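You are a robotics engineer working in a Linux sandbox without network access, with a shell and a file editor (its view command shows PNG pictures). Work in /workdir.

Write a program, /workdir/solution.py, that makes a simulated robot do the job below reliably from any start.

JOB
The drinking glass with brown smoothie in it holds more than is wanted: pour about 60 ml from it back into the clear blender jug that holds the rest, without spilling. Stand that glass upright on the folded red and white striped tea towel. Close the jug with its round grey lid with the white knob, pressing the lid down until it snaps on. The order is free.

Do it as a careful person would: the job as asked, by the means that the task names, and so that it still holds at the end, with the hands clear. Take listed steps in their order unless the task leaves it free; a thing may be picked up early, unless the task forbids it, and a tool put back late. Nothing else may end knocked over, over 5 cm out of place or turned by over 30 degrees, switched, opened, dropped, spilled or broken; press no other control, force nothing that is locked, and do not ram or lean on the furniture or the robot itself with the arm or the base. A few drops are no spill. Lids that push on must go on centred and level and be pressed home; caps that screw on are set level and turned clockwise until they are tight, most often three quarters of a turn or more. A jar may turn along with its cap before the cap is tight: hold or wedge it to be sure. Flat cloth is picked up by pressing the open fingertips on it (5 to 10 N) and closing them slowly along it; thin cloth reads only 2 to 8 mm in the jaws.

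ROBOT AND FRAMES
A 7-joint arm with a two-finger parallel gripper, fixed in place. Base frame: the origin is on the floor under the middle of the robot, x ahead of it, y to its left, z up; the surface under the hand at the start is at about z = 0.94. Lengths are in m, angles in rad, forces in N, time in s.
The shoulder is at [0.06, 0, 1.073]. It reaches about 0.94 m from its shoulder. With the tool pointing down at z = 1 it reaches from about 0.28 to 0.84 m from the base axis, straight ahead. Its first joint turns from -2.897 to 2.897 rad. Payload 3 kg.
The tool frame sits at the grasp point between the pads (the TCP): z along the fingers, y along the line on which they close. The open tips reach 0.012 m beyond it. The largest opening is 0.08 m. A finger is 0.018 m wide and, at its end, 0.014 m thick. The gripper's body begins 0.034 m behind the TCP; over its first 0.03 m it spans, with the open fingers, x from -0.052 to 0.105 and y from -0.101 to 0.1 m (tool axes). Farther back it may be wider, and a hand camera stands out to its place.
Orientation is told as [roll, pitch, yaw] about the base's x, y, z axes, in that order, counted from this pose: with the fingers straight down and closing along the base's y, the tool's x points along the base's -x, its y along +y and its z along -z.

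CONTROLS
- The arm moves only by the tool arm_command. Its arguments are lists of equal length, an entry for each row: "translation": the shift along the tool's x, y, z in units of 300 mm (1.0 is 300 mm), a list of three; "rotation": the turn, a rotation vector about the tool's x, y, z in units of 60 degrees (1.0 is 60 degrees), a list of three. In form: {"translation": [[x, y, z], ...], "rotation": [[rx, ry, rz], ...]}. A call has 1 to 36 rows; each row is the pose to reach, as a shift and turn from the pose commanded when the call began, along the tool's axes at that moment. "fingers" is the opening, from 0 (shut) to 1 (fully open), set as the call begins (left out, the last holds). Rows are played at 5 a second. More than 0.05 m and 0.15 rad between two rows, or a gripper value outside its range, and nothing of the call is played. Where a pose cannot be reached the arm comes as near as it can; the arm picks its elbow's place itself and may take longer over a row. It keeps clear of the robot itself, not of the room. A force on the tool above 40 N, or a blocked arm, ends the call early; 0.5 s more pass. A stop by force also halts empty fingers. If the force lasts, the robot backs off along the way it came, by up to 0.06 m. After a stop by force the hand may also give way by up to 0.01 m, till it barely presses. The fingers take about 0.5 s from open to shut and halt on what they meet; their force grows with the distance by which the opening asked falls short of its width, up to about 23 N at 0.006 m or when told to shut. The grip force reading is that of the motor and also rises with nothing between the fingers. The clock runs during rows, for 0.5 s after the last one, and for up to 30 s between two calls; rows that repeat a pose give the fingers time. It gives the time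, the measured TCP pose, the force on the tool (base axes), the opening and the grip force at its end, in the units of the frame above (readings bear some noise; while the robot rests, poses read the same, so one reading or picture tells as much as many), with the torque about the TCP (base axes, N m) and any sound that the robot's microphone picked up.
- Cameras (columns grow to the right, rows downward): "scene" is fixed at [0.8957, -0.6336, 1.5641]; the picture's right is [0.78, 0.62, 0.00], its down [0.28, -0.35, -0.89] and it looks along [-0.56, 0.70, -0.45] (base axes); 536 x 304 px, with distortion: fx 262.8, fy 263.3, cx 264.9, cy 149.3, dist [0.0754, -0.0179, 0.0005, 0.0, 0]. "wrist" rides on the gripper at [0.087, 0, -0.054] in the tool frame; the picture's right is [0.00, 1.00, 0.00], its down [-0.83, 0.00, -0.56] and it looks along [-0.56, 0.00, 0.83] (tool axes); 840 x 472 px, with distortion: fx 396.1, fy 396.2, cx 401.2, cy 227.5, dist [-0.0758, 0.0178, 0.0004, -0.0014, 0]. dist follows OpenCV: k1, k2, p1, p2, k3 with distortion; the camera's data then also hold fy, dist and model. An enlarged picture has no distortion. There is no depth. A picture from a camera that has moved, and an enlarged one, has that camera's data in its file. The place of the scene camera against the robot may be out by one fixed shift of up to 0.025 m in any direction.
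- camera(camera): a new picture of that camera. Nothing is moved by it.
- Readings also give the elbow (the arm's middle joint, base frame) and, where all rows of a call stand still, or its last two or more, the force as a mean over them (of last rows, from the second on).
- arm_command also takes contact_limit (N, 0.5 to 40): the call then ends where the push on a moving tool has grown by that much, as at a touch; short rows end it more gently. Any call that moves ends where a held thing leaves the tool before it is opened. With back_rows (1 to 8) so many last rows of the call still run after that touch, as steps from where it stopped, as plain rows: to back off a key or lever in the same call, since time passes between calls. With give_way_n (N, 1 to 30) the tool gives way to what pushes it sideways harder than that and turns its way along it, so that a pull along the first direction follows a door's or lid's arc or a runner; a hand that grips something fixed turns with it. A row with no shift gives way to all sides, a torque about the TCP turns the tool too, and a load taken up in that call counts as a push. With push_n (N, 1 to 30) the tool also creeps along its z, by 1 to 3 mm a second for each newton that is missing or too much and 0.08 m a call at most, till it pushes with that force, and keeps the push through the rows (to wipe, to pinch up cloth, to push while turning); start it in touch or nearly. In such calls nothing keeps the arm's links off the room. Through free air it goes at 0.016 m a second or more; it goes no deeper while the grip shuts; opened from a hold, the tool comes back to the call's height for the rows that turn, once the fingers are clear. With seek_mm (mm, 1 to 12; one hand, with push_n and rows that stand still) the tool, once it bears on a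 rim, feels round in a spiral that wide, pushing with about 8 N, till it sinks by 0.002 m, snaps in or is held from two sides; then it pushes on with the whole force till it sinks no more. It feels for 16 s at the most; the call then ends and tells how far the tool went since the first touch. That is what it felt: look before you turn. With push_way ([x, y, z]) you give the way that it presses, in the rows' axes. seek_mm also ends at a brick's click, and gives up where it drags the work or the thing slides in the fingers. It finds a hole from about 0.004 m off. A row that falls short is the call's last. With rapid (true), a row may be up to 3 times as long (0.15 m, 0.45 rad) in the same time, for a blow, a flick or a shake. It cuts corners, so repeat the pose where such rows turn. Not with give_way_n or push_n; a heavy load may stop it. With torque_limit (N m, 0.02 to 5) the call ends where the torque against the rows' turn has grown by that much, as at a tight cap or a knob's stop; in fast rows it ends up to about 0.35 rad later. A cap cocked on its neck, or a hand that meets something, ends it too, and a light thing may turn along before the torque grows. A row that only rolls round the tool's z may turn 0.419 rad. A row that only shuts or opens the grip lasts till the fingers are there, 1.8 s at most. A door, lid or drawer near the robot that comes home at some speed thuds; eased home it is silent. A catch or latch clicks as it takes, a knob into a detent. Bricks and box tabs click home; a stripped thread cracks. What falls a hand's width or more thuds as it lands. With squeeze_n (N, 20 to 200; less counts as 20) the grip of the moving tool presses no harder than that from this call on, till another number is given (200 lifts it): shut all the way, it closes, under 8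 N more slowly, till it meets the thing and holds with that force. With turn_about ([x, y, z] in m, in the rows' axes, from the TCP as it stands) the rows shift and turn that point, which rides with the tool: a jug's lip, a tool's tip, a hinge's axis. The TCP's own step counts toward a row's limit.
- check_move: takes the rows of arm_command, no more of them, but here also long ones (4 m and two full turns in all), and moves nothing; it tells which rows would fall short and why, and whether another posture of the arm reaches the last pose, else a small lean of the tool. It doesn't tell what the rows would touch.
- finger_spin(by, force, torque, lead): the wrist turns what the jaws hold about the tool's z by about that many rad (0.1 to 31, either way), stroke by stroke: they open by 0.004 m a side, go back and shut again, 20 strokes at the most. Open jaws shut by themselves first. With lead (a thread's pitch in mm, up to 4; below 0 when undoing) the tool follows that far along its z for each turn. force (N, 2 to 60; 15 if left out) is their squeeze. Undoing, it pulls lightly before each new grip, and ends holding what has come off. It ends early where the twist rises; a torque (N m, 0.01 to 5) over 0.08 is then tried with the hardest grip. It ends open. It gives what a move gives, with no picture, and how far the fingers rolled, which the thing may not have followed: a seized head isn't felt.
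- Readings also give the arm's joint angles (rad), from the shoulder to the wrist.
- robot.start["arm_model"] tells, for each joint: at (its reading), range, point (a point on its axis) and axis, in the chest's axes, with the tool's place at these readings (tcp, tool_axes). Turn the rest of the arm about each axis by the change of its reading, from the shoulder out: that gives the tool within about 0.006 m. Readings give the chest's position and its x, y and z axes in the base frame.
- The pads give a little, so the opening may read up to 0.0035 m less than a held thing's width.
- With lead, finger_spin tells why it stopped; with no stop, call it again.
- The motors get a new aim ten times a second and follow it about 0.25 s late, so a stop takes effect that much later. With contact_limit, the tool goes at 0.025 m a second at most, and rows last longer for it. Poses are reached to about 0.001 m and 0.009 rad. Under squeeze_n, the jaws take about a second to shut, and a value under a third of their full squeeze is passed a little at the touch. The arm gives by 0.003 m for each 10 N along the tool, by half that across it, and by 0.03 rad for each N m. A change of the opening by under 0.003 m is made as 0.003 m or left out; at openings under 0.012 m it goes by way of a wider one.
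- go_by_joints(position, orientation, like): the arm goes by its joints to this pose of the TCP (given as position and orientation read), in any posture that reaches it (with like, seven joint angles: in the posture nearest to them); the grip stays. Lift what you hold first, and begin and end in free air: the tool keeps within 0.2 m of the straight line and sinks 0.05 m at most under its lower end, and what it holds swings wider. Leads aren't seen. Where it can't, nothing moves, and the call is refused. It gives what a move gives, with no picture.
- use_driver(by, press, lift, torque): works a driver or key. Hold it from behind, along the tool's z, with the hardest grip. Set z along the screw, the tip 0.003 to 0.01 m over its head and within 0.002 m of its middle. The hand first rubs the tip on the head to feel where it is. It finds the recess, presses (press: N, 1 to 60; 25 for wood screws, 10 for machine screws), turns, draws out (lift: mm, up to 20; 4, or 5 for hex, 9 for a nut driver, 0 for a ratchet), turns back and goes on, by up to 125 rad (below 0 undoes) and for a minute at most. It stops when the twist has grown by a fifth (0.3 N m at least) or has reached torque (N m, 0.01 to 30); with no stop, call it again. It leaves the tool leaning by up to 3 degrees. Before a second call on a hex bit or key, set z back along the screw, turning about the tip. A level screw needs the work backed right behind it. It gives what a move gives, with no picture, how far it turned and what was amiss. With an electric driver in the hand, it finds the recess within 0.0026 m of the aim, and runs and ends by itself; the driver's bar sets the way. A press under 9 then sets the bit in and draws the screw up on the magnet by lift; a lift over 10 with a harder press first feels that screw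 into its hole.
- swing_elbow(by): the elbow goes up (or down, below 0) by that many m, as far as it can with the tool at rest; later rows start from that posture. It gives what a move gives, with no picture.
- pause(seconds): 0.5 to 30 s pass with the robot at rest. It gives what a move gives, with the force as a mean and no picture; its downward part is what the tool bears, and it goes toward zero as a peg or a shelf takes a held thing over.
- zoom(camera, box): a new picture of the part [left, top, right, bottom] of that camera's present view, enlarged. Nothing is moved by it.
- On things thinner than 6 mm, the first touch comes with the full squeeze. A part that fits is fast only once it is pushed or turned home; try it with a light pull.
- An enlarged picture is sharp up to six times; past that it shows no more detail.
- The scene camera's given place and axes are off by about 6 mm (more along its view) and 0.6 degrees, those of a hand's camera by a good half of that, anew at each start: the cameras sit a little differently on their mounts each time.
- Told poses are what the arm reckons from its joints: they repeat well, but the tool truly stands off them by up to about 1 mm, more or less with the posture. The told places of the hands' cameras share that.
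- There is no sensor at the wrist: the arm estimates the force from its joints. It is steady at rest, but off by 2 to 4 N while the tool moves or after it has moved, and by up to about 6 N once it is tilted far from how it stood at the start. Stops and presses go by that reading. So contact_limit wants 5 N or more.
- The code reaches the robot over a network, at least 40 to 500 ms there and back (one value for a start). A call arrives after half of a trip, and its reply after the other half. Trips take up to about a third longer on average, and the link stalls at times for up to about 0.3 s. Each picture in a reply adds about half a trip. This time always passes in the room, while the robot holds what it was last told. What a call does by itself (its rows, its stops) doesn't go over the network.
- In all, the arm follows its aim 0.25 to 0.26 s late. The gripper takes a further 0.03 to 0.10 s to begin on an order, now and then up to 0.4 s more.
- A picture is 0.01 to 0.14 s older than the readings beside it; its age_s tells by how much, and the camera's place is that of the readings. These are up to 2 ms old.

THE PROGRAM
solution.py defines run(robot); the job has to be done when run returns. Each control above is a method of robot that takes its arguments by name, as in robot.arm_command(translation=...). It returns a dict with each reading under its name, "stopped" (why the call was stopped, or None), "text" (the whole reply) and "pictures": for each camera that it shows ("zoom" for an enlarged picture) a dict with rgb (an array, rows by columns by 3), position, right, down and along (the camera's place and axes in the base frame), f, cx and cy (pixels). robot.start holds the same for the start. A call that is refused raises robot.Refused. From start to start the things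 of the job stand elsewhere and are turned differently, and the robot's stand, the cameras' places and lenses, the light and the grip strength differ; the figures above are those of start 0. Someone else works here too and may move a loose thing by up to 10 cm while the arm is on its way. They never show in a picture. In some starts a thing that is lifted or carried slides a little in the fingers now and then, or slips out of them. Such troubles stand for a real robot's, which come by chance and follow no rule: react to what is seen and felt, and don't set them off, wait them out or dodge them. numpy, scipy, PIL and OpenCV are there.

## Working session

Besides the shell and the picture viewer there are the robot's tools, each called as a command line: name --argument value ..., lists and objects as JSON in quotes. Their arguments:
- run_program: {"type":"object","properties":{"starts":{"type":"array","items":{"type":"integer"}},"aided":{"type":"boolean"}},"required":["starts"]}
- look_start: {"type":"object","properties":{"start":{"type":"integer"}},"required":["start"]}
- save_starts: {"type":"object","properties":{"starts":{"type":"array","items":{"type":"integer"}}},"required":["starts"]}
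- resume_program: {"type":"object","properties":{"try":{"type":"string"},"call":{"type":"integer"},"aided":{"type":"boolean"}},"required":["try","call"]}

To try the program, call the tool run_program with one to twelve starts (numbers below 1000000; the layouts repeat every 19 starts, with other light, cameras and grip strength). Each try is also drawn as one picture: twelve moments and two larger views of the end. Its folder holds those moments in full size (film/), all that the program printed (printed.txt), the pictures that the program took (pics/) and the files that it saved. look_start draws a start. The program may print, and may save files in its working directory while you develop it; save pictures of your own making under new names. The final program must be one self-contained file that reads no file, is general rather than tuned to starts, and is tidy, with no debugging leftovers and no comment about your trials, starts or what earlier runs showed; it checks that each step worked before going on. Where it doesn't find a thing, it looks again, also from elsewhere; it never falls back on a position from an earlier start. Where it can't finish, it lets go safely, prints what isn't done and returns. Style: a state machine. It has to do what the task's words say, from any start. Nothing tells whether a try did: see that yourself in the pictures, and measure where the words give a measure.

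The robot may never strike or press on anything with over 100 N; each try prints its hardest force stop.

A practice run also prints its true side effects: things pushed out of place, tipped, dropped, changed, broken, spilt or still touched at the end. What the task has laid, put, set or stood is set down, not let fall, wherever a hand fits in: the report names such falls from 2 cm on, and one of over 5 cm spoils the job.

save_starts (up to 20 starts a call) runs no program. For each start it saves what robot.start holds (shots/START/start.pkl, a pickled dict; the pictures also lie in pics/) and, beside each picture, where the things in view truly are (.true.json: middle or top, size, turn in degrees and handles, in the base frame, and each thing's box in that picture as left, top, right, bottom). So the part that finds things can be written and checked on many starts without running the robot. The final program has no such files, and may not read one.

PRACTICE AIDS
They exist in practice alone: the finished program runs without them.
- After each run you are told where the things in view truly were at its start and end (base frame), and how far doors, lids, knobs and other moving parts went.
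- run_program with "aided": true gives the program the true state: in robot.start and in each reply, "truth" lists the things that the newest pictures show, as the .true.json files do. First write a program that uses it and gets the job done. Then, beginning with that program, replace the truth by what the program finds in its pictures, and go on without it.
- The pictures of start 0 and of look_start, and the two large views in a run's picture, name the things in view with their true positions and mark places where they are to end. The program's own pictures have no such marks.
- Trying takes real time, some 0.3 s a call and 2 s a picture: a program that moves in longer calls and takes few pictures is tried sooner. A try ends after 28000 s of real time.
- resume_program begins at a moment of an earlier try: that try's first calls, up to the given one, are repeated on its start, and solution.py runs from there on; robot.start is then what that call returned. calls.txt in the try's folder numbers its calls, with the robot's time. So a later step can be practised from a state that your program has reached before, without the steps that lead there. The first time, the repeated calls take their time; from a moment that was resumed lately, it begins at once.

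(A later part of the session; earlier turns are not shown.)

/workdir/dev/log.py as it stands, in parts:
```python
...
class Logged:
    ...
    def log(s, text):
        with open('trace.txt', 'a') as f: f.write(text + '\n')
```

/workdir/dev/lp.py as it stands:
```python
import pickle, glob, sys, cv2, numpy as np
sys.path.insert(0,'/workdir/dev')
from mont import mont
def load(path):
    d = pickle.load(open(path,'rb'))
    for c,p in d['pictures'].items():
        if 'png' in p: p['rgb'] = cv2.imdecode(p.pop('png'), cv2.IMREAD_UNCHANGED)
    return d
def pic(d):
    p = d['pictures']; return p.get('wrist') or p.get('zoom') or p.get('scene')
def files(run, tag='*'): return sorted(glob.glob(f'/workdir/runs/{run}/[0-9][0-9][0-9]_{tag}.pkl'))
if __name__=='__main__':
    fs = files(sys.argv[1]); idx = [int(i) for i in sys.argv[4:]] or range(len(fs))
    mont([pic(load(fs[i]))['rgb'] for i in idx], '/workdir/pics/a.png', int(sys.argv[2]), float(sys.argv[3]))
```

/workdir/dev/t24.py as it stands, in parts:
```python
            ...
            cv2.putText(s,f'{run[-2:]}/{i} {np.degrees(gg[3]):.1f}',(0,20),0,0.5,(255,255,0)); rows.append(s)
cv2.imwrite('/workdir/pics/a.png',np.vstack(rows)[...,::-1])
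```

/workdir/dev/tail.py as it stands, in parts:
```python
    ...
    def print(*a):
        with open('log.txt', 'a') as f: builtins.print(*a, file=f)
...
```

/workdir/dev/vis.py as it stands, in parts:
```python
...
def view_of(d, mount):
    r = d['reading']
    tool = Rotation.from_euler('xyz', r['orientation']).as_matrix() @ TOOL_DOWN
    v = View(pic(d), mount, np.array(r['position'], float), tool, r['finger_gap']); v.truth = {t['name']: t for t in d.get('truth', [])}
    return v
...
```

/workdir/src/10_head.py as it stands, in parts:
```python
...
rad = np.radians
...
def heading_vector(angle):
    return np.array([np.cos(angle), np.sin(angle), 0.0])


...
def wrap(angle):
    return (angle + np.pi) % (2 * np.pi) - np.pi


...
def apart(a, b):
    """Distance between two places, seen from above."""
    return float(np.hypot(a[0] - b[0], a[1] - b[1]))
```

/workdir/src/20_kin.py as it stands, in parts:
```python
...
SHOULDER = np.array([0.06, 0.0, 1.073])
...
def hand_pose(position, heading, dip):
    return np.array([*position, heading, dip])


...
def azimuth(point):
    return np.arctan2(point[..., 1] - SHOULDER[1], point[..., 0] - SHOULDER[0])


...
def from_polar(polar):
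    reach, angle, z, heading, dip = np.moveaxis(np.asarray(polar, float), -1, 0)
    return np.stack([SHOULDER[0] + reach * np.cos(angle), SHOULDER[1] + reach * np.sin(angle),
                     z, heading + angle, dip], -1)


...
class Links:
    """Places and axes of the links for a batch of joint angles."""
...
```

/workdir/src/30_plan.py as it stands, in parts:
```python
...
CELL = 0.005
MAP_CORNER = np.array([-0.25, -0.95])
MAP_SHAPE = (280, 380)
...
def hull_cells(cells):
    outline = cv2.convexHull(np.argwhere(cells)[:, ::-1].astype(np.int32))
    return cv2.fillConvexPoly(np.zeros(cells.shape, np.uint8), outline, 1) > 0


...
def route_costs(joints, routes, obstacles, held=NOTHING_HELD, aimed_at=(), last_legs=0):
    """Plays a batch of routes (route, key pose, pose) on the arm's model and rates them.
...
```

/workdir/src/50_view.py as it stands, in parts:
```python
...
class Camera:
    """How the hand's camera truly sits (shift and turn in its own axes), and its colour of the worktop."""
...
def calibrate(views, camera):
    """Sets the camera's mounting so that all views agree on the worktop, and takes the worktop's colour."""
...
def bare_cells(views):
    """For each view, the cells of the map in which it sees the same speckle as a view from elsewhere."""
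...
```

```bash
cd /workdir && grep -n -B12 -m1 'seat_lid: no' runs/018_start46/log.txt | cut -c1-220; grep -n -B12 -m1 'seat_lid: no' runs/018_start53/log.txt | cut -c1-220; cat dev/t27.py; cat dev/vis.py; cat dev/log.py dev/tail.py; ls runs/018_start46 | head -50
```

```text
37-   towel [0.0012 0.0024 0.    ] (0.74, np.float64(0.006))
38-take_lid 178.4
39-   route 342 2 0.77 287.0
40-   jug (array([0.6033, 0.3743, 0.94  ]), np.float64(0.1468731356807029))
41-   JUG SAYS 78.3 handle 4.328416544945937
42-   route 10 0 1.53 117.0
43-   lid [ 0.581  -0.2676  0.94  ] 0.0006
44-   lid [ 0.5811 -0.2681  0.94  ] 0.0005
45-   lid grip [-0.1  0.5 19.2] [89.5  0.3] 0.0374 0.9
46-seat_lid 204.4
47-   route None None inf None
48-   route None None inf None
49:seat_lid: no clear way was found
37-   towel [ 0.005 -0.005  0.   ] (0.71, np.float64(0.003))
38-take_lid 169.0
39-   route 61 1 0.4 84.0
40-   jug (array([0.6107, 0.3574, 0.94  ]), np.float64(0.1480240135887104))
41-   JUG SAYS 63.4 handle 1.6406094968746698
42-   route 0 0 0.42 77.0
43-   lid [ 0.6296 -0.2202  0.94  ] 0.0008
44-   lid [ 0.6298 -0.2204  0.94  ] 0.0003
45-   lid grip [-0.6  0.8 18.7] [88.9  0.5] 0.0371 0.85
46-seat_lid 191.4
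47-   route None None inf None
48-   route None None inf None
49:seat_lid: no clear way was found
from vis import *
exec(compile(open('/workdir/src/60_job.py').read(),'job','exec'))
np.set_printoptions(suppress=True,linewidth=200,precision=2)
room,vs,last=room_of(sys.argv[1])
print(room.glass,room.lid,room.towel)
q=np.array(last['joint angles']); L=Links(q[None]); T=L.tool[0]
here=hand_pose(L.tcp[0],np.arctan2(T[0,1],-T[1,1]),np.arctan2(-T[2,2],T[2,0]))
obs,aimed=room.obstacles('glass')
names=['c0.03','c0.06','c.1','c.14','c.19','spare','beyond','base','jug','lid','knob','towel']
print(names)
for turn in rad(np.r_[0:30:2,70:100:4,200:361:10]):
    h=azimuth(room.glass)+turn
    way=grasp_way(room.glass,h); way.append(shifted(way[-1],0.15))
    route=np.array([[here,raised(here),raised(way[0]),*way]])
    print(round(np.degrees(turn)),np.array([route_costs(q,route,[])[0]]),np.array([route_costs(q,route,[o])[0]-route_costs(q,route,[])[0] for o in obs]))
import sys, glob, time
sys.path.insert(0,'/workdir/dev')
from lp import *
for _f in sorted(glob.glob('/workdir/src/[1-5]*.py')): exec(compile(open(_f).read(), _f, 'exec'))
RUNS = sorted([r.split('/')[-1] for r in glob.glob('/workdir/runs/00[89]_*')], key=lambda r:int(r.split('start')[1]))
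def view_of(d, mount):
    r = d['reading']
    tool = Rotation.from_euler('xyz', r['orientation']).as_matrix() @ TOOL_DOWN
    v = View(pic(d), mount, np.array(r['position'], float), tool, r['finger_gap']); v.truth = {t['name']: t for t in d.get('truth', [])}
    return v
def views_of(run, mount=None, tag='*'):
    mount = mount or Camera(); vs = []
    for f in files(run, tag):
        if 'wrist' not in pickle.load(open(f,'rb'))['pictures']: continue
        v = view_of(load(f), mount); v.tag = f.split('/')[-1][4:-4]; v.file = f; vs.append(v)
    return vs, mount
def truths(vs):
    T = {}
    for v in vs: T.update(v.truth)
    out = {}
    t = T['blender jug']; out['jug'] = at_height(t['centre'], 0.94) + 0.023*heading_vector(rad(t['yaw'])); out['handle'] = wrap(rad(t['yaw'])+np.pi)
    for k, n in (('glass','patterned glass'),('lid','blender lid'),('towel','folded tea towel')):
        if n in T: out[k] = at_height(T[n]['centre'], 0.94)
    return out
def u8(a): return np.clip(a,0,255).astype(np.uint8)
def calibrated(run, tag='*'):
    m = Camera(); m.error, m.white = pickle.load(open("/workdir/dev/mounts.pkl","rb"))[run]
    return views_of(run, m, tag)[0]
def crop(v, p, half, size):
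    u = v.pixels(np.array(p)); return u8(cv2.resize(cv2.getRectSubPix(v.rgb, (2*half,2*half), tuple(map(float,u))), (size,size), interpolation=cv2.INTER_CUBIC))
def room_of(run):
    """room after the first survey, joints and pose"""
    m=Camera(); vs=[]; last=None
    for f in files(run,'*')[2:]:
        if 'survey' not in f: break
        d=load(f); vs.append(view_of(d,m)); last=d['reading']
        if len(vs)>=13: break
    import re
    n=next((i for i,v in enumerate(vs) if v.position[2]<1.41 and i>3),7)
    for _ in range(2): calibrate(vs[:n],m)
    room=Room(); bare=bare_cells(vs[:n]); room.outline_worktop(bare.any(0)); room.find_things(vs[:n])
    T=truths(vs); room.jug=T['jug']; room.handle=T['handle']
    room.map_clutter(vs,bare_cells(vs))
    return room,vs,last
import pickle as _pickle
class Logged:
    """development wrapper: saves pictures with truth, prints readings"""
    def __init__(s, robot):
        s._r = robot; s.start = robot.start; s.Refused = robot.Refused; s.n = 0; s.last = robot.start; s.tag = 'start'
        s.save(robot.start)
    def save(s, rep):
        d = {k: v for k, v in rep.items() if k != 'pictures'}
        d['pictures'] = {}
        for c, p in rep['pictures'].items():
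            p = dict(p); p['png'] = cv2.imencode('.png', p.pop('rgb'))[1]; d['pictures'][c] = p
        d['reading'] = {k: v for k, v in s.last.items() if k not in ('pictures', 'text')}
        _pickle.dump(d, open(f'{s.n:03d}_{s.tag}.pkl', 'wb')); s.n += 1
    def __getattr__(s, name):
        f = getattr(s._r, name)
        def call(**kw):
            rep = f(**kw)
            if 'position' in rep:
                s.last = rep
                s.log(f"{name} n={len(kw.get('translation', []))} { {k: v for k, v in kw.items() if k not in ('translation', 'rotation')} } t={rep['t']} p={rep['position']} F={rep['force']} gap={rep['finger_gap']} q={rep['joint angles']} {rep['stopped'] or ''} {rep.get('heard', '')}" + ''.join(' | ' + l for l in rep['text'].split('\n') if 'reach' in l))
            elif name == 'check_move' and 'every row' not in rep['text']: s.log('check_move ' + rep['text'])
            if rep.get('pictures'): s.save(rep); s.log(f'picture {s.n-1} {s.tag}')
            if 'truth' in rep: s.truth = rep['truth']
            return rep
        return call
    def log(s, text):
        with open('trace.txt', 'a') as f: f.write(text + '\n')

_run = run
def run(robot):
    np.set_printoptions(suppress=True, precision=4, linewidth=200)
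    import builtins
    global print
    def print(*a):
        with open('log.txt', 'a') as f: builtins.print(*a, file=f)
    robot = Logged(robot)
    def audit():
        p = robot.start['pictures']['scene']
        t = next((t for t in robot.start.get('truth', []) if t['name'] == 'blender jug'), None)
        if t is None: return
        l = (np.array(t['centre']) + 0.015 * UP - p['position']); z = l @ p['along']
        u, v = p['cx'] + p['f'] * (l @ p['right']) / z, p['cy'] + p['f'] * (l @ p['down']) / z
        robot.tag = 'audit'; robot.zoom(camera='scene', box=[int(u - 50), int(v - 28), int(u + 50), int(v + 28)])
    audit()
    _run(robot)
    audit()
000_start.pkl
001_survey.pkl
002_survey.pkl
003_survey.pkl
004_survey.pkl
005_survey.pkl
006_survey.pkl
007_survey.pkl
008_survey.pkl
009_survey.pkl
010_survey.pkl
011_survey.pkl
012_survey.pkl
013_survey.pkl
014_survey.pkl
015_survey.pkl
016_take_glass.pkl
017_take_glass.pkl
018_take_glass.pkl
019_take_glass.pkl
020_carry_glass.pkl
021_pour.pkl
022_pour.pkl
023_pour.pkl
024_pour.pkl
025_pour.pkl
026_stand_glass.pkl
027_stand_glass.pkl
028_stand_glass.pkl
029_stand_glass.pkl
030_take_lid.pkl
031_take_lid.pkl
032_take_lid.pkl
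033_take_lid.pkl
034_survey.pkl
035_survey.pkl
036_survey.pkl
037_survey.pkl
038_survey.pkl
039_survey.pkl
040_survey.pkl
041_survey.pkl
042_survey.pkl
043_survey.pkl
044_survey.pkl
045_take_lid.pkl
046_take_lid.pkl
047_take_lid.pkl
048_take_lid.pkl
049_survey.pkl
```

```bash
cd /workdir && grep -n -A12 'picture 33 ' runs/018_start46/trace.txt | cut -c1-420; cat > dev/t30.py <<'E'
from vis import *
exec(compile(open('/workdir/src/60_job.py').read(),'job','exec'))
np.set_printoptions(suppress=True,linewidth=200,precision=2)
# reach with fingers down, as function of height
for z in (1.20,1.23,1.26,1.283,1.31):
    out=[]
    for hd in (90,135,180,225,270):
        q=np.array([[0,-0.29,0,1.33,0,2.26,0]]); 
        L=Links(q); T=L.tool[0]
        here=hand_pose(L.tcp[0],np.pi,np.arctan2(-T[2,2],T[2,0]))
        best=0
        rs=np.arange(0.45,0.8,0.005)
        routes=np.array([[here,from_polar([0.45,0,z,rad(hd),rad(90)]),from_polar([r,0,z,rad(hd),rad(90)])] for r in rs])
        c=route_costs(q[0],routes,[])
        out.append(rs[c<1000].max())
    print(z,np.array(out))
import json,glob
for s in range(19):
    try:
        t=json.load(open(f'/workdir/shots/{s}/pics/000_scene.true.json'))
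    except Exception as e: print(e); continue
    t=t if isinstance(t,list) else t.get('things',t)
    j=[x for x in t if x['name']=='blender jug'][0]
    p=np.array(j['centre'])+0.023*heading_vector(rad(j['yaw']))
    print(s,p,round(apart(p,SHOULDER),3),round(np.degrees(azimuth(p))), 'handle rel', round(np.degrees(wrap(rad(j['yaw'])+np.pi-azimuth(p)))))
E
cd dev && python3 t30.py; ls ../shots/0 ../shots/0/pics
```

```text
86:picture 33 take_lid
87-swing_elbow n=0 {'by': 0.3} t=206.9 p=[0.5805, -0.2685, 1.0399] F=[0.4, 0.6, 0.4] gap=0.0374 q=[0.469, 0.255, -1.007, 1.965, 0.248, 1.052, 0.878]   | out of reach, approached as far as the arm can: row 1
88-swing_elbow n=0 {'by': 0.3} t=208.7 p=[0.5814, -0.2684, 1.0402] F=[-0.6, 0.2, 0.1] gap=0.0374 q=[-0.009, 0.161, -0.487, 1.969, 0.084, 1.033, 0.984]   | out of reach, approached as far as the arm can: row 1
89-arm_command n=2 {} t=209.7 p=[0.5814, -0.2684, 1.04] F=[-0.5, 0.4, 0.2] gap=0.0374 q=[-0.007, 0.161, -0.489, 1.969, 0.086, 1.033, 0.983]  
90-arm_command n=6 {} t=211.5 p=[0.5809, -0.2684, 1.1003] F=[-0.2, 1.5, -2.2] gap=0.0374 q=[-0.007, 0.108, -0.49, 1.871, 0.063, 1.178, 0.998]  
91-arm_command n=9 {} t=214.3 p=[0.5807, -0.2682, 1.0763] F=[0.1, 0.0, 0.5] gap=0.0374 q=[0.021, 0.126, -0.518, 1.916, 0.075, 1.119, 1.693]  
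92-arm_command n=6 {} t=216.1 p=[0.5809, -0.2678, 1.0014] F=[-0.3, 0.4, 0.7] gap=0.0374 q=[0.009, 0.208, -0.504, 2.019, 0.12, 0.941, 1.663]  
93-arm_command n=5 {} t=217.7 p=[0.5808, -0.2674, 0.9891] F=[0.6, 2.0, 1.8] gap=0.0372 q=[0.005, 0.225, -0.501, 2.032, 0.133, 0.915, 1.655]  
94-arm_command n=22 {'contact_limit': 6.0} t=222.2 p=[0.5804, -0.2677, 0.975] F=[-0.1, 1.1, 2.3] gap=0.0372 q=[0.0, 0.248, -0.494, 2.042, 0.152, 0.885, 1.642] stopped in row 19: the force on the tool changed by as much as was asked; the commanded pose now lies on the row's line, as far along as the tool got 
95-arm_command n=5 {'fingers': 1.0} t=223.9 p=[0.5804, -0.2677, 0.975] F=[0.0, 1.4, 2.0] gap=0.0794 q=[-0.002, 0.248, -0.494, 2.042, 0.152, 0.885, 1.641]  
96-arm_command n=2 {} t=224.9 p=[0.5804, -0.2677, 0.975] F=[0.0, 1.4, 1.9] gap=0.0794 q=[-0.002, 0.248, -0.494, 2.042, 0.152, 0.885, 1.641]  
97-arm_command n=5 {'fingers': 1.0} t=226.6 p=[0.5804, -0.2677, 0.975] F=[0.0, 1.4, 1.9] gap=0.0794 q=[-0.002, 0.248, -0.494, 2.042, 0.152, 0.885, 1.641]  
98-arm_command n=8 {} t=228.8 p=[0.5805, -0.2672, 1.0247] F=[0.2, 0.1, -0.5] gap=0.0794 q=[0.01, 0.176, -0.506, 1.993, 0.103, 0.997, 1.676]  
1.2 [0.73 0.73 0.73 0.73 0.73]
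1.23 [0.71 0.71 0.71 0.71 0.71]
1.26 [0.69 0.69 0.69 0.69 0.69]
1.283 [0.68 0.68 0.68 0.68 0.68]
1.31 [0.66 0.66 0.66 0.66 0.66]
0 [0.55 0.2  1.06] 0.531 23 handle rel 76
1 [0.37 0.27 1.06] 0.418 41 handle rel -146
2 [0.51 0.26 1.06] 0.517 30 handle rel 139
3 [0.62 0.26 1.06] 0.623 25 handle rel 63
4 [0.42 0.24 1.06] 0.433 34 handle rel -81
5 [0.41 0.36 1.06] 0.503 46 handle rel -156
6 [0.55 0.3  1.06] 0.578 32 handle rel -164
7 [0.53 0.35 1.06] 0.588 36 handle rel 113
8 [0.6  0.37 1.06] 0.659 34 handle rel -145
9 [ 0.69 -0.17  1.06] 0.654 -15 handle rel 153
10 [0.54 0.16 1.06] 0.509 18 handle rel -99
11 [0.44 0.24 1.06] 0.451 32 handle rel 170
12 [0.57 0.19 1.06] 0.543 20 handle rel 177
13 [0.37 0.18 1.06] 0.357 31 handle rel 178
14 [0.37 0.24 1.06] 0.396 38 handle rel -85
15 [0.61 0.36 1.06] 0.657 33 handle rel 46
16 [0.43 0.27 1.06] 0.458 36 handle rel -71
17 [0.35 0.21 1.06] 0.362 36 handle rel 25
18 [0.52 0.27 1.06] 0.539 31 handle rel -74
../shots/0:
pics
start.pkl

../shots/0/pics:
000_scene.json
000_scene.png
000_scene.true.json
000_wrist.json
000_wrist.png
000_wrist.true.json
```

```bash
cd /workdir && head -20 runs/018_start47/trace.txt | cut -c1-260; grep -h '   found' runs/01[5-8]_start*/log.txt | wc -l; cat > dev/t31.py <<'E'
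import re,glob,json,numpy as np
for r in sorted(glob.glob('/workdir/runs/0*_start*/log.txt')):
    s=int(r.split('start')[1].split('/')[0])
    t=json.load(open(f'/workdir/shots/{s%19}/pics/000_scene.true.json'))
    t=t if isinstance(t,list) else t.get('things',t)
    T={x['name']:x for x in t}
    line=next((l for l in open(r) if l.startswith('   found')),None)
    if not line: continue
    a=[np.array(x.split(),float) for x in re.findall(r'\[([^\]]*)\]',line)]
    if len(a)<5: print(r,'incomplete'); continue
    j=T['blender jug']; jp=np.array(j['centre'][:2])+0.023*np.array([np.cos(np.radians(j['yaw'])),np.sin(np.radians(j['yaw']))])
    try: d=[np.linalg.norm(a[0][:2]-T['patterned glass']['centre'][:2]),np.linalg.norm(a[1][:2]-T['blender lid']['centre'][:2]),np.linalg.norm(a[2][:2]-T['folded tea towel']['centre'][:2]),np.linalg.norm(a[3][:2]-jp)]
    except KeyError as e: print(r,e); continue
    if max(d)>0.012: print(r,np.round(d,3))
E
python3 dev/t31.py
```

```text
go_by_joints n=0 {'position': [0.31266924066231405, 0.2275044061620118, 1.44], 'orientation': [5.551115123125783e-17, 0.17453292519943298, 0.7330382858376185], 'like': [np.float64(0.7330382858376184), -0.29, 0.0, 1.33, 0.0, 2.26, 0.0]} t=2.1 p=[0.3129, 0.2277,
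picture 1 survey
arm_command n=9 {} t=5.2 p=[0.3997, -0.0002, 1.4391] F=[-0.7, 0.2, 2.7] gap=0.0801 q=[0.445, -0.295, -0.314, 1.337, -0.073, 2.257, 0.112]  
picture 2 survey
arm_command n=9 {} t=8.4 p=[0.3125, -0.2276, 1.4392] F=[-1.4, -0.5, 0.7] gap=0.0801 q=[0.204, -0.37, -0.611, 1.325, -0.192, 2.283, 0.262]  
picture 3 survey
arm_command n=15 {} t=12.8 p=[0.2778, -0.4526, 1.3805] F=[2.2, 1.4, 1.5] gap=0.0801 q=[-0.524, 0.346, -1.129, 0.953, 0.707, 2.321, 0.876]  
arm_command n=15 {} t=16.6 p=[0.1008, -0.6622, 1.3222] F=[0.1, -2.4, 2.4] gap=0.0801 q=[-0.787, 0.496, -1.319, 1.251, 1.182, 1.702, 1.677]  
picture 4 survey
arm_command n=9 {} t=19.8 p=[0.3357, -0.6044, 1.3229] F=[-1.6, 0.0, 2.6] gap=0.0801 q=[-0.436, 0.473, -1.276, 1.248, 1.143, 1.679, 1.689]  
picture 5 survey
arm_command n=9 {} t=23.0 p=[0.5337, -0.4655, 1.3232] F=[-0.3, -2.4, 1.5] gap=0.0801 q=[-0.103, 0.424, -1.185, 1.257, 1.082, 1.639, 1.705]  
picture 6 survey
arm_command n=9 {} t=26.1 p=[0.6691, -0.2646, 1.3232] F=[0.1, -1.4, 1.2] gap=0.0801 q=[0.236, 0.4, -1.129, 1.257, 1.047, 1.62, 1.71]  
picture 7 survey
arm_command n=9 {} t=29.3 p=[0.7229, -0.0284, 1.3234] F=[3.5, -1.0, -1.4] gap=0.0801 q=[0.532, 0.354, -1.004, 1.257, 0.977, 1.588, 1.731]  
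picture 8 survey
arm_command n=9 {} t=32.5 p=[0.6898, 0.2105, 1.3229] F=[2.5, -1.2, 1.3] gap=0.0801 q=[0.819, 0.312, -0.867, 1.265, 0.908, 1.548, 1.756]  
picture 9 survey
arm_command n=9 {} t=35.0 p=[0.6297, 0.3412, 1.3241] F=[2.5, -0.9, 0.4] gap=0.0801 q=[0.995, 0.293, -0.806, 1.274, 0.883, 1.527, 1.768] stopped in row 6: the force on the tool passed its limit at 40 N (the readings are from after the stop); the commanded pose 
90
/workdir/runs/011_start38/log.txt 'blender lid'
/workdir/runs/012_start39/log.txt 'blender lid'
/workdir/runs/012_start40/log.txt 'blender lid'
/workdir/runs/012_start41/log.txt 'blender lid'
/workdir/runs/012_start42/log.txt 'blender lid'
/workdir/runs/013_start43/log.txt 'blender lid'
/workdir/runs/013_start44/log.txt 'blender lid'
/workdir/runs/014_start38/log.txt 'blender lid'
/workdir/runs/014_start40/log.txt 'blender lid'
/workdir/runs/014_start43/log.txt 'blender lid'
/workdir/runs/014_start44/log.txt 'blender lid'
/workdir/runs/015_start38/log.txt 'blender lid'
/workdir/runs/015_start40/log.txt 'blender lid'
/workdir/runs/015_start45/log.txt 'blender lid'
/workdir/runs/015_start46/log.txt 'blender lid'
/workdir/runs/016_start46/log.txt 'blender lid'
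/workdir/runs/016_start47/log.txt 'blender lid'
/workdir/runs/016_start48/log.txt 'blender lid'
/workdir/runs/016_start49/log.txt 'blender lid'
/workdir/runs/016_start50/log.txt 'blender lid'
/workdir/runs/016_start51/log.txt 'blender lid'
/workdir/runs/017_start46/log.txt 'blender lid'
/workdir/runs/017_start47/log.txt 'blender lid'
/workdir/runs/017_start49/log.txt 'blender lid'
/workdir/runs/017_start52/log.txt 'blender lid'
/workdir/runs/017_start53/log.txt 'blender lid'
/workdir/runs/017_start54/log.txt 'blender lid'
/workdir/runs/018_start46/log.txt 'blender lid'
/workdir/runs/018_start53/log.txt 'blender lid'
/workdir/runs/018_start55/log.txt 'blender lid'
/workdir/runs/018_start56/log.txt 'blender lid'
/workdir/runs/018_start57/log.txt 'blender lid'
```

View /workdir/runs/018_start47/film.png

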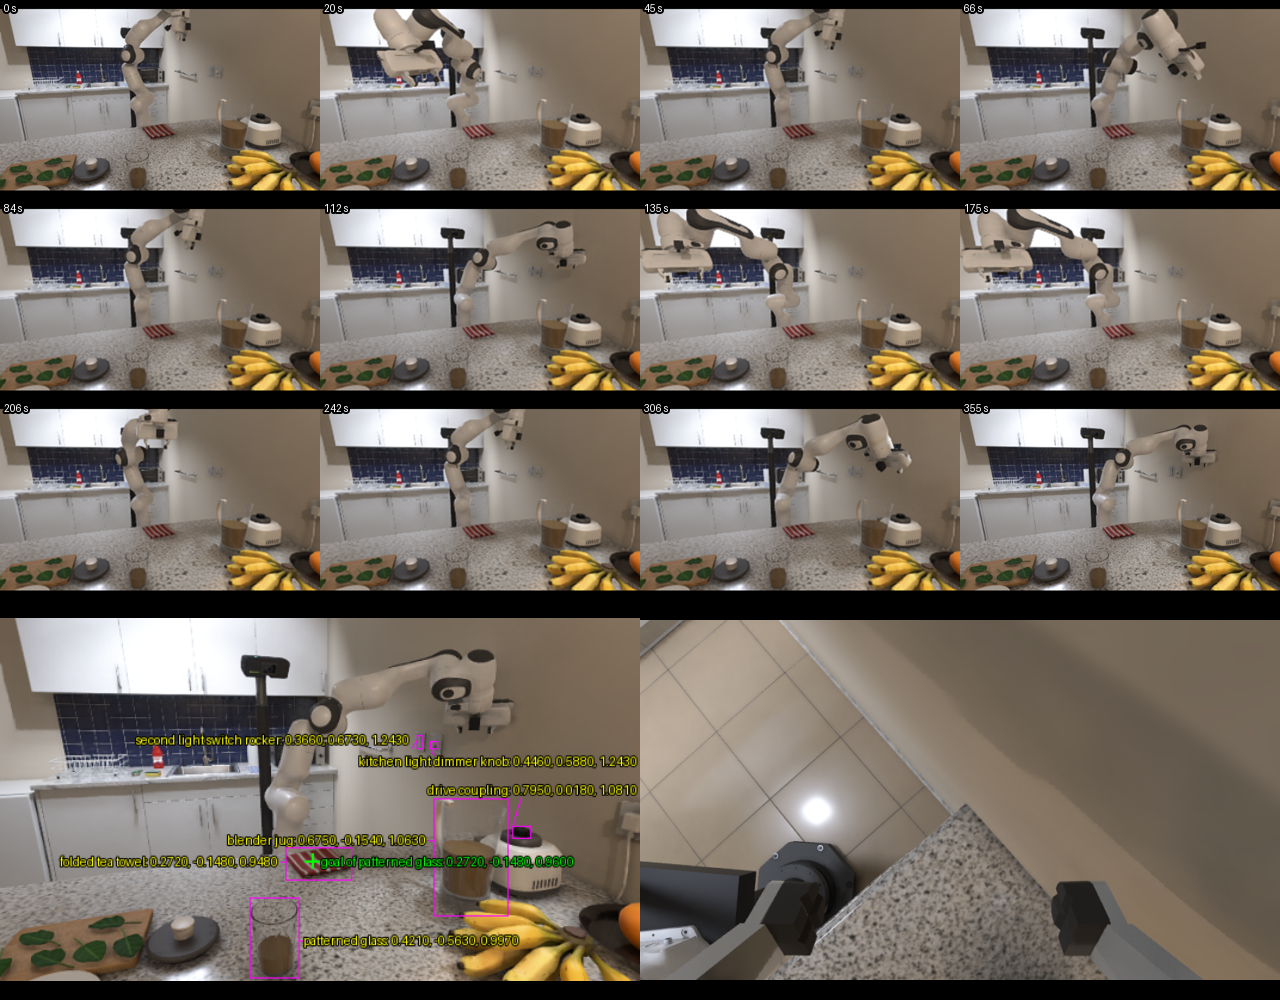

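```bash
cd /workdir && ls runs | tr '\n' ' ' | cut -c1-3000; cat > dev/t32.py <<'E'
from vis import *
import json
tiles=[]
runs={}
for r in sorted(glob.glob('/workdir/runs/01[1-8]_*')):
    runs[int(r.split('start')[1])%19]=r.split('/')[-1]
for lay in sorted(runs):
    run=runs[lay]
    m=Camera(); vs=[]
    for f in files(run,'*'):
        if 'survey' not in f: continue
        vs.append(view_of(load(f),m))
        if len(vs)>=9: break
    t0=time.time()
    for _ in range(2): calibrate(vs[:3],m)
    b3=bare_cells(vs[:3]).any(0); t1=time.time()-t0
    for _ in range(2): calibrate(vs,m)
    b=bare_cells(vs).any(0)
    img=np.zeros((*MAP_SHAPE,3),np.uint8)
    img[hull_cells(b)]=(60,60,60); img[b]=(110,110,110); 
    h3=hull_cells(b3); img[h3,1]+=60; img[b3,2]+=90
    img=np.ascontiguousarray(img)
    def P(p): return (int((p[1]-MAP_CORNER[1])/CELL),int((p[0]-MAP_CORNER[0])/CELL))
    t=json.load(open(f'/workdir/shots/{lay}/pics/000_scene.true.json')); t=t if isinstance(t,list) else t.get('things',t)
    t2=json.load(open(f'/workdir/shots/{lay}/pics/000_wrist.true.json')); t2=t2 if isinstance(t2,list) else t2.get('things',t2)
    for x in t+t2:
        c={'blender jug':(255,0,0),'patterned glass':(255,255,0),'folded tea towel':(255,0,255)}.get(x['name'], (255,255,255) if 'lid' in x['name'] else None)
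        if 'switch' in x['name'] or 'dimmer' in x['name']: c=(255,128,0)
        if c: cv2.circle(img,P(x.get('centre',x.get('top'))),5,c,-1)
    cv2.circle(img,P(SHOULDER),int(0.68/CELL),(255,255,255),1); cv2.circle(img,P(SHOULDER),4,(255,255,255),-1)
    img=np.ascontiguousarray(img[::-1,::-1]); cv2.putText(img,f'{lay}',(5,20),0,0.7,(255,255,255),2)
    tiles.append(img); print(lay,run,round(t1,1),b3.sum())
while len(tiles)%4: tiles.append(0*tiles[0])
cv2.imwrite('/workdir/pics/a.png',np.vstack([np.hstack(tiles[i:i+4]) for i in range(0,len(tiles),4)])[...,::-1])
E
cd dev && python3 t32.py
```

```text
002_start5 003_start2 004_start17 005_start17 006_start17 007_start0 007_start1 007_start9 008_start19 008_start20 008_start21 008_start22 008_start23 008_start24 008_start25 008_start26 008_start27 008_start28 009_start29 009_start30 009_start31 009_start32 009_start33 009_start34 009_start35 009_start36 009_start37 010_start38 011_start38 012_start39 012_start40 012_start41 012_start42 013_start43 013_start44 014_start38 014_start40 014_start43 014_start44 015_start38 015_start40 015_start45 015_start46 016_start46 016_start47 016_start48 016_start49 016_start50 016_start51 017_start46 017_start47 017_start49 017_start52 017_start53 017_start54 018_start46 018_start47 018_start53 018_start55 018_start56 018_start57 
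0 018_start57 3.2 20118
1 012_start39 3.3 20994
2 015_start40 3.0 21306
3 012_start41 2.9 23359
4 012_start42 2.9 20634
5 014_start43 2.9 21126
6 014_start44 2.8 20604
7 015_start45 2.2 20408
8 018_start46 2.5 20715
9 018_start47 2.9 15908
10 016_start48 2.4 21313
11 017_start49 2.7 20001
12 016_start50 2.9 21354
13 016_start51 2.3 20539
14 017_start52 2.3 21020
15 018_start53 2.1 22496
16 017_start54 2.8 20364
17 018_start55 2.9 19494
18 018_start56 3.2 20737
```

View /workdir/pics/a.png

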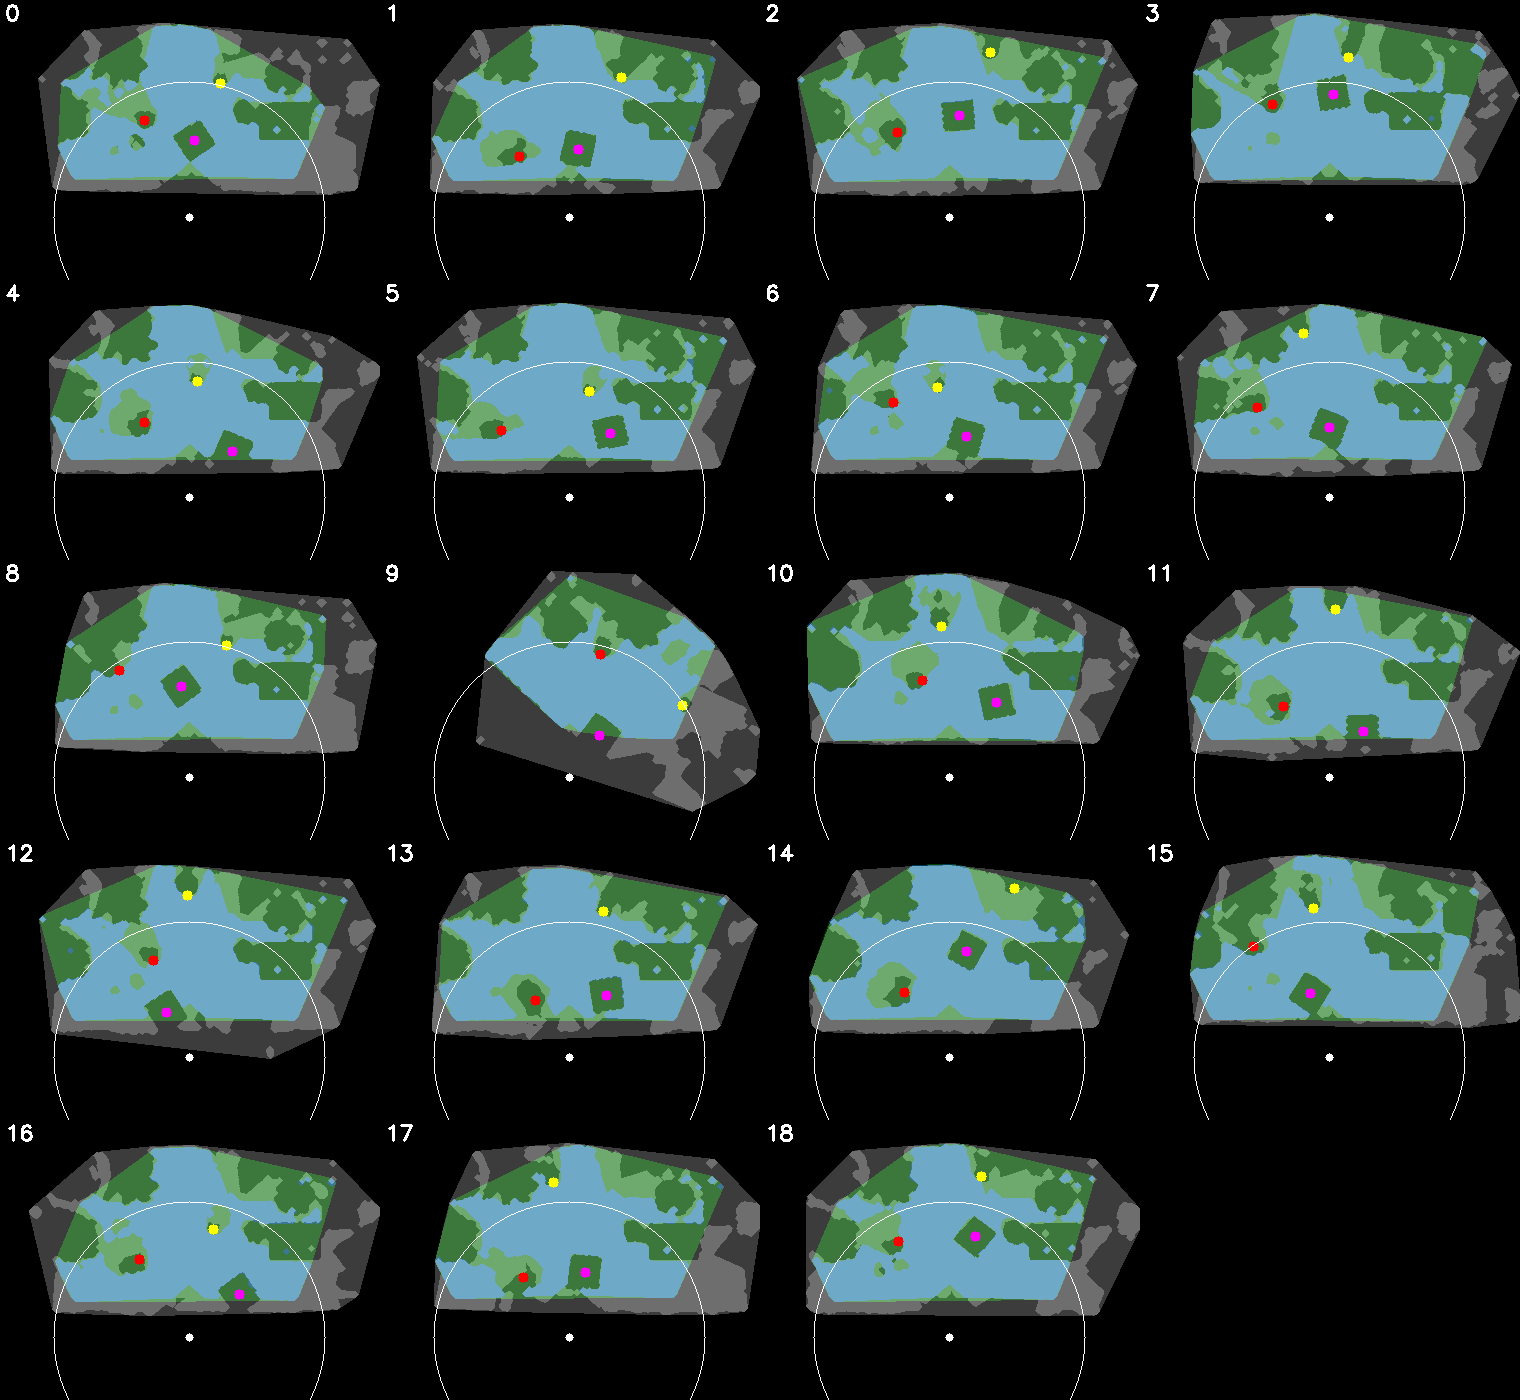

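```bash
cd /workdir && grep -n -E 'found|^survey|put_lid|touch' runs/018_start53/log.txt | cut -c1-200 | tail -32; cat runs/018_start53/printed.txt | tail -20; cat dev/t29.py
```

```text
51:put_lid_back 198.1
53:   touch True -0.0016 [-0.4 -0.4  1.7] 
55:survey 218.0
59:   found [0.3772 0.0972 0.94  ] 0.017 [ 0.6283 -0.2201  0.94  ] 0.0 [0.3782 0.0944 0.94  ] [0.6106 0.3578 0.94  ] 0.1482130803120171 1.6755160819145565 [ 0.0005 -0.0025 -0.0005 -0.0008  0.0028 -0.0
71:seat_lid: no clear way was found
73:put_lid_back 319.3
75:   touch True -0.0015 [-0.5 -0.5  1.5] 
77:survey 339.1
81:   found [0.3775 0.0973 0.94  ] 0.017 [ 0.6285 -0.2199  0.94  ] 0.0 [0.3782 0.0944 0.94  ] [0.6106 0.3577 0.94  ] 0.14797604045980928 None [ 0.0006 -0.0025 -0.0004 -0.0009  0.0027 -0.0052]
93:seat_lid: no clear way was found
95:put_lid_back 434.6
97:   touch True -0.0018 [-0.1 -1.   1.7] 
99:survey 454.6
103:   found [0.3773 0.0974 0.94  ] 0.017 [ 0.6281 -0.2192  0.94  ] 0.0 [0.3785 0.095  0.94  ] [0.6105 0.3575 0.94  ] 0.14827329331980127 1.6406094968746698 [ 0.0001 -0.0024 -0.0007 -0.0006  0.0036 -0
115:seat_lid: no clear way was found
117:put_lid_back 549.6
119:   touch True -0.0001 [ 0.4 -1.6  1.3] 
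121:survey 568.9
126:   found [0.3776 0.0971 0.94  ] 0.017 None 0.0 [0.3774 0.0982 0.94  ] [0.6104 0.3573 0.94  ] 0.1478573448404422 None [-0.0001 -0.0018 -0.0003  0.0003  0.0034 -0.0057]
127:survey: not found: lid
129:survey 636.9
134:   found [0.3776 0.0971 0.94  ] 0.017 None 0.0 [0.3782 0.0944 0.94  ] [0.6104 0.3575 0.94  ] 0.14791856832441197 1.6755160819145565 [ 0.0003 -0.0021 -0.0004 -0.0003  0.0031 -0.0057]
135:survey: not found: lid
137:survey 703.6
142:   found [0.3776 0.0972 0.94  ] 0.017 None 0.0 [0.3782 0.0944 0.94  ] [0.6107 0.3577 0.94  ] 0.14807978582250955 1.6406094968746698 [ 0.0004 -0.0023 -0.0006 -0.0005  0.0031 -0.0058]
143:survey: not found: lid
145:survey 766.4
150:   found [0.3776 0.0973 0.94  ] 0.017 None 0.0 [0.3782 0.0944 0.94  ] [0.6105 0.3576 0.94  ] 0.14812564844813983 None [ 0.0004 -0.0021 -0.0006 -0.0003  0.003  -0.0053]
151:survey: not found: lid
153:survey 829.6
158:   found [0.3777 0.0972 0.94  ] 0.017 None 0.0 [0.3782 0.0944 0.94  ] [0.6108 0.3574 0.94  ] 0.1481057214630199 None [ 0.0006 -0.0022 -0.0005 -0.0004  0.0028 -0.0055]
159:survey: not found: lid
# lid map scores: at the true lid and the best elsewhere
from vis import *
np.set_printoptions(suppress=True,linewidth=200,precision=1)
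for run in sys.argv[1:]:
    vs=calibrated(run); out=[]; sv=[v for v in vs if v.tag=='survey'][:7]
    P=[np.array(v.truth['blender lid']['centre']) for v in vs if 'blender lid' in v.truth]
    c=P[0]; m=blur(lid_map(sv),1.0); s='%s sweep %.2f other %.2f |'%(run,m[disc_cells(c,0.012)].max(),m[~disc_cells(c,0.05)].max())
    n=0
    for v in vs:
        if v.tag in('take_lid','inspect') and v.gap>0.07 and 'blender lid' in v.truth:
            c=np.array(v.truth['blender lid']['centre']); foot=0.235 if c[2]>1.1 else 0.0; u=v.pixels(c)
            if not (60<u[0]<780 and 40<u[1]<430): continue
            m=blur(lid_map([v],foot),1.0); f=find_lid(v,disc_cells(c,0.14),foot)
            s+=' %s %.2f/%.2f %s'%('J' if foot else 'T',m[disc_cells(c,0.012)].max(),m[~disc_cells(c,0.05)].max(),'NONE' if f is None else '%.1f'%(apart(f,c)*1000)); n+=1
            if n>4: break
    print(s,flush=True)
```

View /workdir/runs/018_start53/film.png

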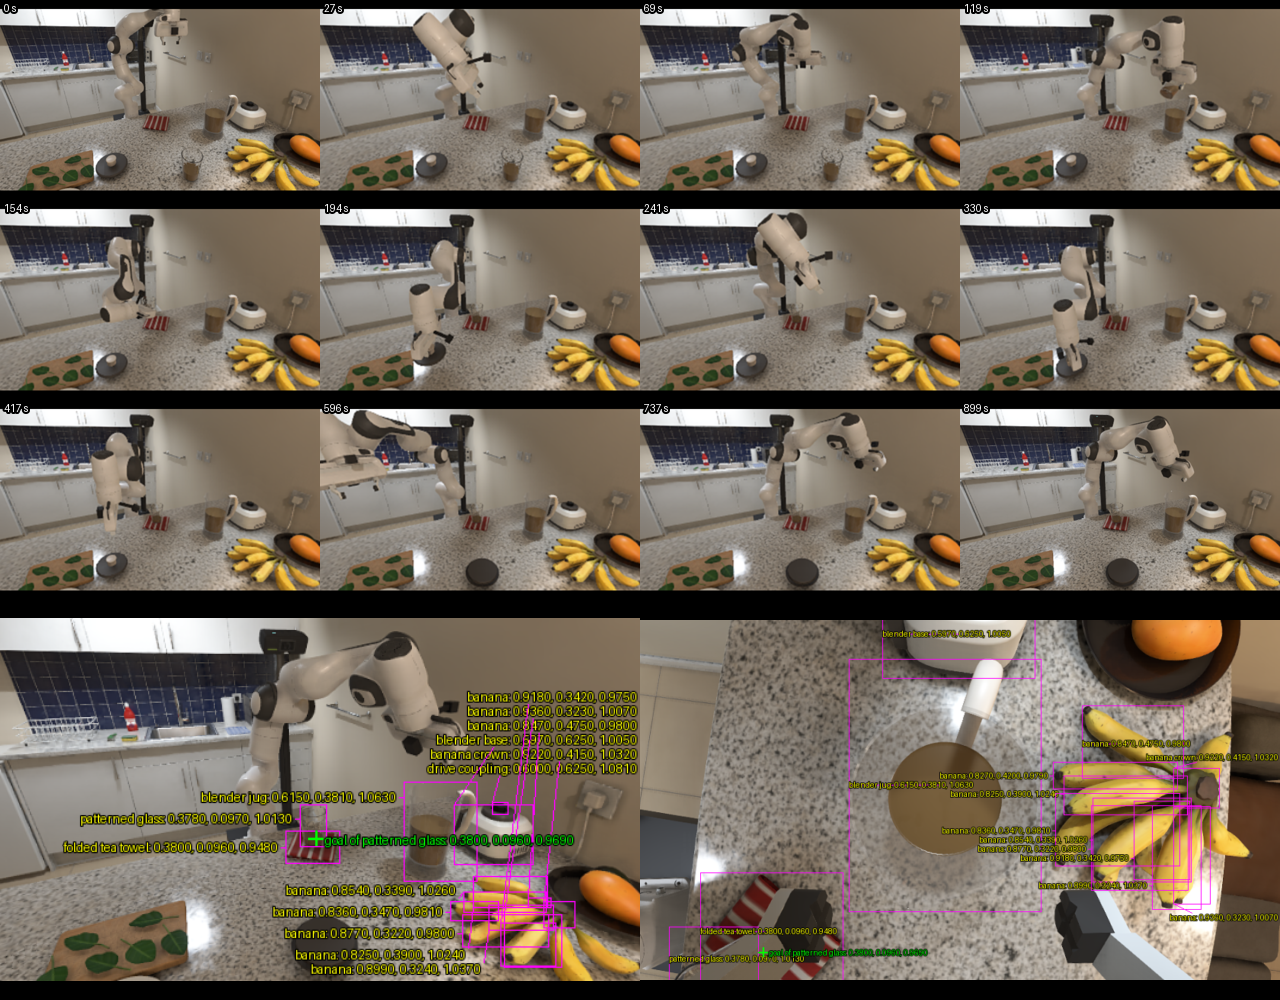

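```bash
cd /workdir && awk -F't=' '{split($2,a," "); if ((a[1]+0>530 && a[1]+0<582) || (p && /^picture/)) {print; p=1} else p=0}' runs/018_start53/trace.txt | sed -e "s/'orientation.*}/}/" | cut -c1-230; cat runs/018_start53/printed.txt; ls runs/018_start53 | grep -v pkl
```

```text
arm_command n=16 {} t=531.9 p=[0.6136, -0.1932, 1.1596] F=[-0.6, 0.1, 1.2] gap=0.08 q=[-0.693, 0.082, 0.372, 1.744, -0.03, 1.326, 0.75]  
picture 75 take_lid
arm_command n=8 {} t=534.8 p=[0.6284, -0.2199, 1.0406] F=[0.5, -1.1, 1.1] gap=0.08 q=[-0.679, 0.22, 0.332, 1.878, -0.08, 1.054, 0.75]  
picture 76 take_lid
arm_command n=5 {} t=537.3 p=[0.6295, -0.2187, 0.9923] F=[-1.8, -0.1, 0.9] gap=0.08 q=[-0.721, 0.281, 0.377, 1.93, -0.124, 0.949, 0.782]  
arm_command n=5 {} t=539.0 p=[0.6284, -0.219, 0.9778] F=[0.3, -1.8, 1.2] gap=0.08 q=[-0.716, 0.298, 0.37, 1.948, -0.133, 0.916, 0.787]  
arm_command n=6 {'fingers': 0.0, 'squeeze_n': 200} t=541.4 p=[0.6284, -0.219, 0.9776] F=[0.0, -1.7, 1.3] gap=0.0371 q=[-0.716, 0.298, 0.37, 1.95, -0.133, 0.916, 0.787]  
arm_command n=6 {} t=543.3 p=[0.6286, -0.219, 1.0401] F=[-0.7, -0.7, -0.1] gap=0.0371 q=[-0.716, 0.223, 0.372, 1.878, -0.091, 1.054, 0.759]  
picture 77 take_lid
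swing_elbow n=0 {'by': 0.3} t=545.2 p=[0.6286, -0.219, 1.04] F=[-0.7, -0.7, 0.0] gap=0.0371 q=[-0.716, 0.223, 0.372, 1.878, -0.091, 1.054, 0.759]   | out of reach, approached as far as the arm can: row 1
swing_elbow n=0 {'by': 0.3} t=546.6 p=[0.6286, -0.219, 1.04] F=[-0.7, -0.7, 0.0] gap=0.0371 q=[-0.716, 0.223, 0.372, 1.88, -0.091, 1.054, 0.759]   | out of reach, approached as far as the arm can: row 1
arm_command n=2 {} t=547.7 p=[0.6286, -0.219, 1.04] F=[-0.6, -0.7, 0.0] gap=0.0371 q=[-0.716, 0.223, 0.372, 1.878, -0.091, 1.054, 0.759]  
arm_command n=6 {} t=549.6 p=[0.6286, -0.2197, 1.1001] F=[0.0, -0.4, -0.2] gap=0.0371 q=[-0.707, 0.187, 0.365, 1.765, -0.07, 1.216, 0.745]  
arm_command n=5 {} t=551.8 p=[0.6287, -0.2188, 1.0763] F=[-0.7, -1.2, -0.3] gap=0.0371 q=[-0.702, 0.195, 0.36, 1.815, -0.073, 1.148, 0.749]  
arm_command n=6 {} t=553.8 p=[0.6295, -0.2179, 1.0014] F=[-1.6, -1.2, 0.4] gap=0.0371 q=[-0.682, 0.269, 0.339, 1.916, -0.105, 0.979, 0.771]  
arm_command n=5 {} t=555.5 p=[0.6292, -0.2187, 0.9879] F=[0.0, -1.1, 0.1] gap=0.0371 q=[-0.679, 0.286, 0.333, 1.929, -0.112, 0.949, 0.775]  
arm_command n=21 {'contact_limit': 6.0} t=559.5 p=[0.6293, -0.2182, 0.9763] F=[0.4, -1.6, 1.3] gap=0.0371 q=[-0.717, 0.302, 0.374, 1.946, -0.136, 0.915, 0.789] stopped in row 16: the force on the tool changed by as much as was ask
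arm_command n=5 {'fingers': 1.0} t=561.4 p=[0.6294, -0.2181, 0.9763] F=[1.0, -0.7, 1.4] gap=0.0797 q=[-0.714, 0.302, 0.372, 1.948, -0.145, 0.915, 0.794]  
arm_command n=2 {} t=562.5 p=[0.6294, -0.2181, 0.9763] F=[0.9, -0.9, 1.4] gap=0.0797 q=[-0.714, 0.302, 0.372, 1.948, -0.145, 0.915, 0.794]  
arm_command n=5 {'fingers': 1.0} t=564.2 p=[0.6294, -0.2181, 0.9763] F=[0.9, -0.9, 1.5] gap=0.0797 q=[-0.714, 0.302, 0.372, 1.948, -0.145, 0.915, 0.794]  
arm_command n=8 {} t=566.5 p=[0.6287, -0.2182, 1.0264] F=[0.3, -1.2, -0.5] gap=0.0797 q=[-0.717, 0.237, 0.375, 1.897, -0.099, 1.025, 0.764]  
arm_command n=8 {} t=568.9 p=[0.6286, -0.2185, 1.1461] F=[0.7, -1.2, -0.3] gap=0.0797 q=[-0.703, 0.159, 0.363, 1.684, -0.058, 1.307, 0.735]  
arm_command n=14 {} t=572.8 p=[0.3132, -0.2271, 1.4404] F=[-0.2, -1.2, -0.1] gap=0.0797 q=[-0.876, -0.276, 0.103, 1.333, 0.024, 2.253, -0.026]  
go_by_joints n=0 {'position': [0.31266924066231405, -0.2275044061620118, 1.44], } t=573.9 p=[0.3126, -0.228, 1.4395] F=[0.4, 0.1, 0.8] gap=0.0797 q=[-0.757, -0.274, 0.017, 1.337, 0.002, 2.253, -0.002]  
picture 78 survey
arm_command n=9 {} t=576.8 p=[0.3987, 0.0013, 1.4408] F=[-0.4, 0.4, 1.0] gap=0.0797 q=[-0.452, -0.293, 0.318, 1.328, 0.082, 2.265, -0.115]  
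picture 79 survey
arm_command n=9 {} t=579.6 p=[0.3109, 0.2273, 1.4412] F=[-0.9, -0.6, 0.2] gap=0.0797 q=[-0.208, -0.372, 0.611, 1.319, 0.195, 2.288, -0.265]  
picture 80 survey
calls.txt
film
film.png
log.txt
pics
printed.txt
solution.py
trace.txt
```

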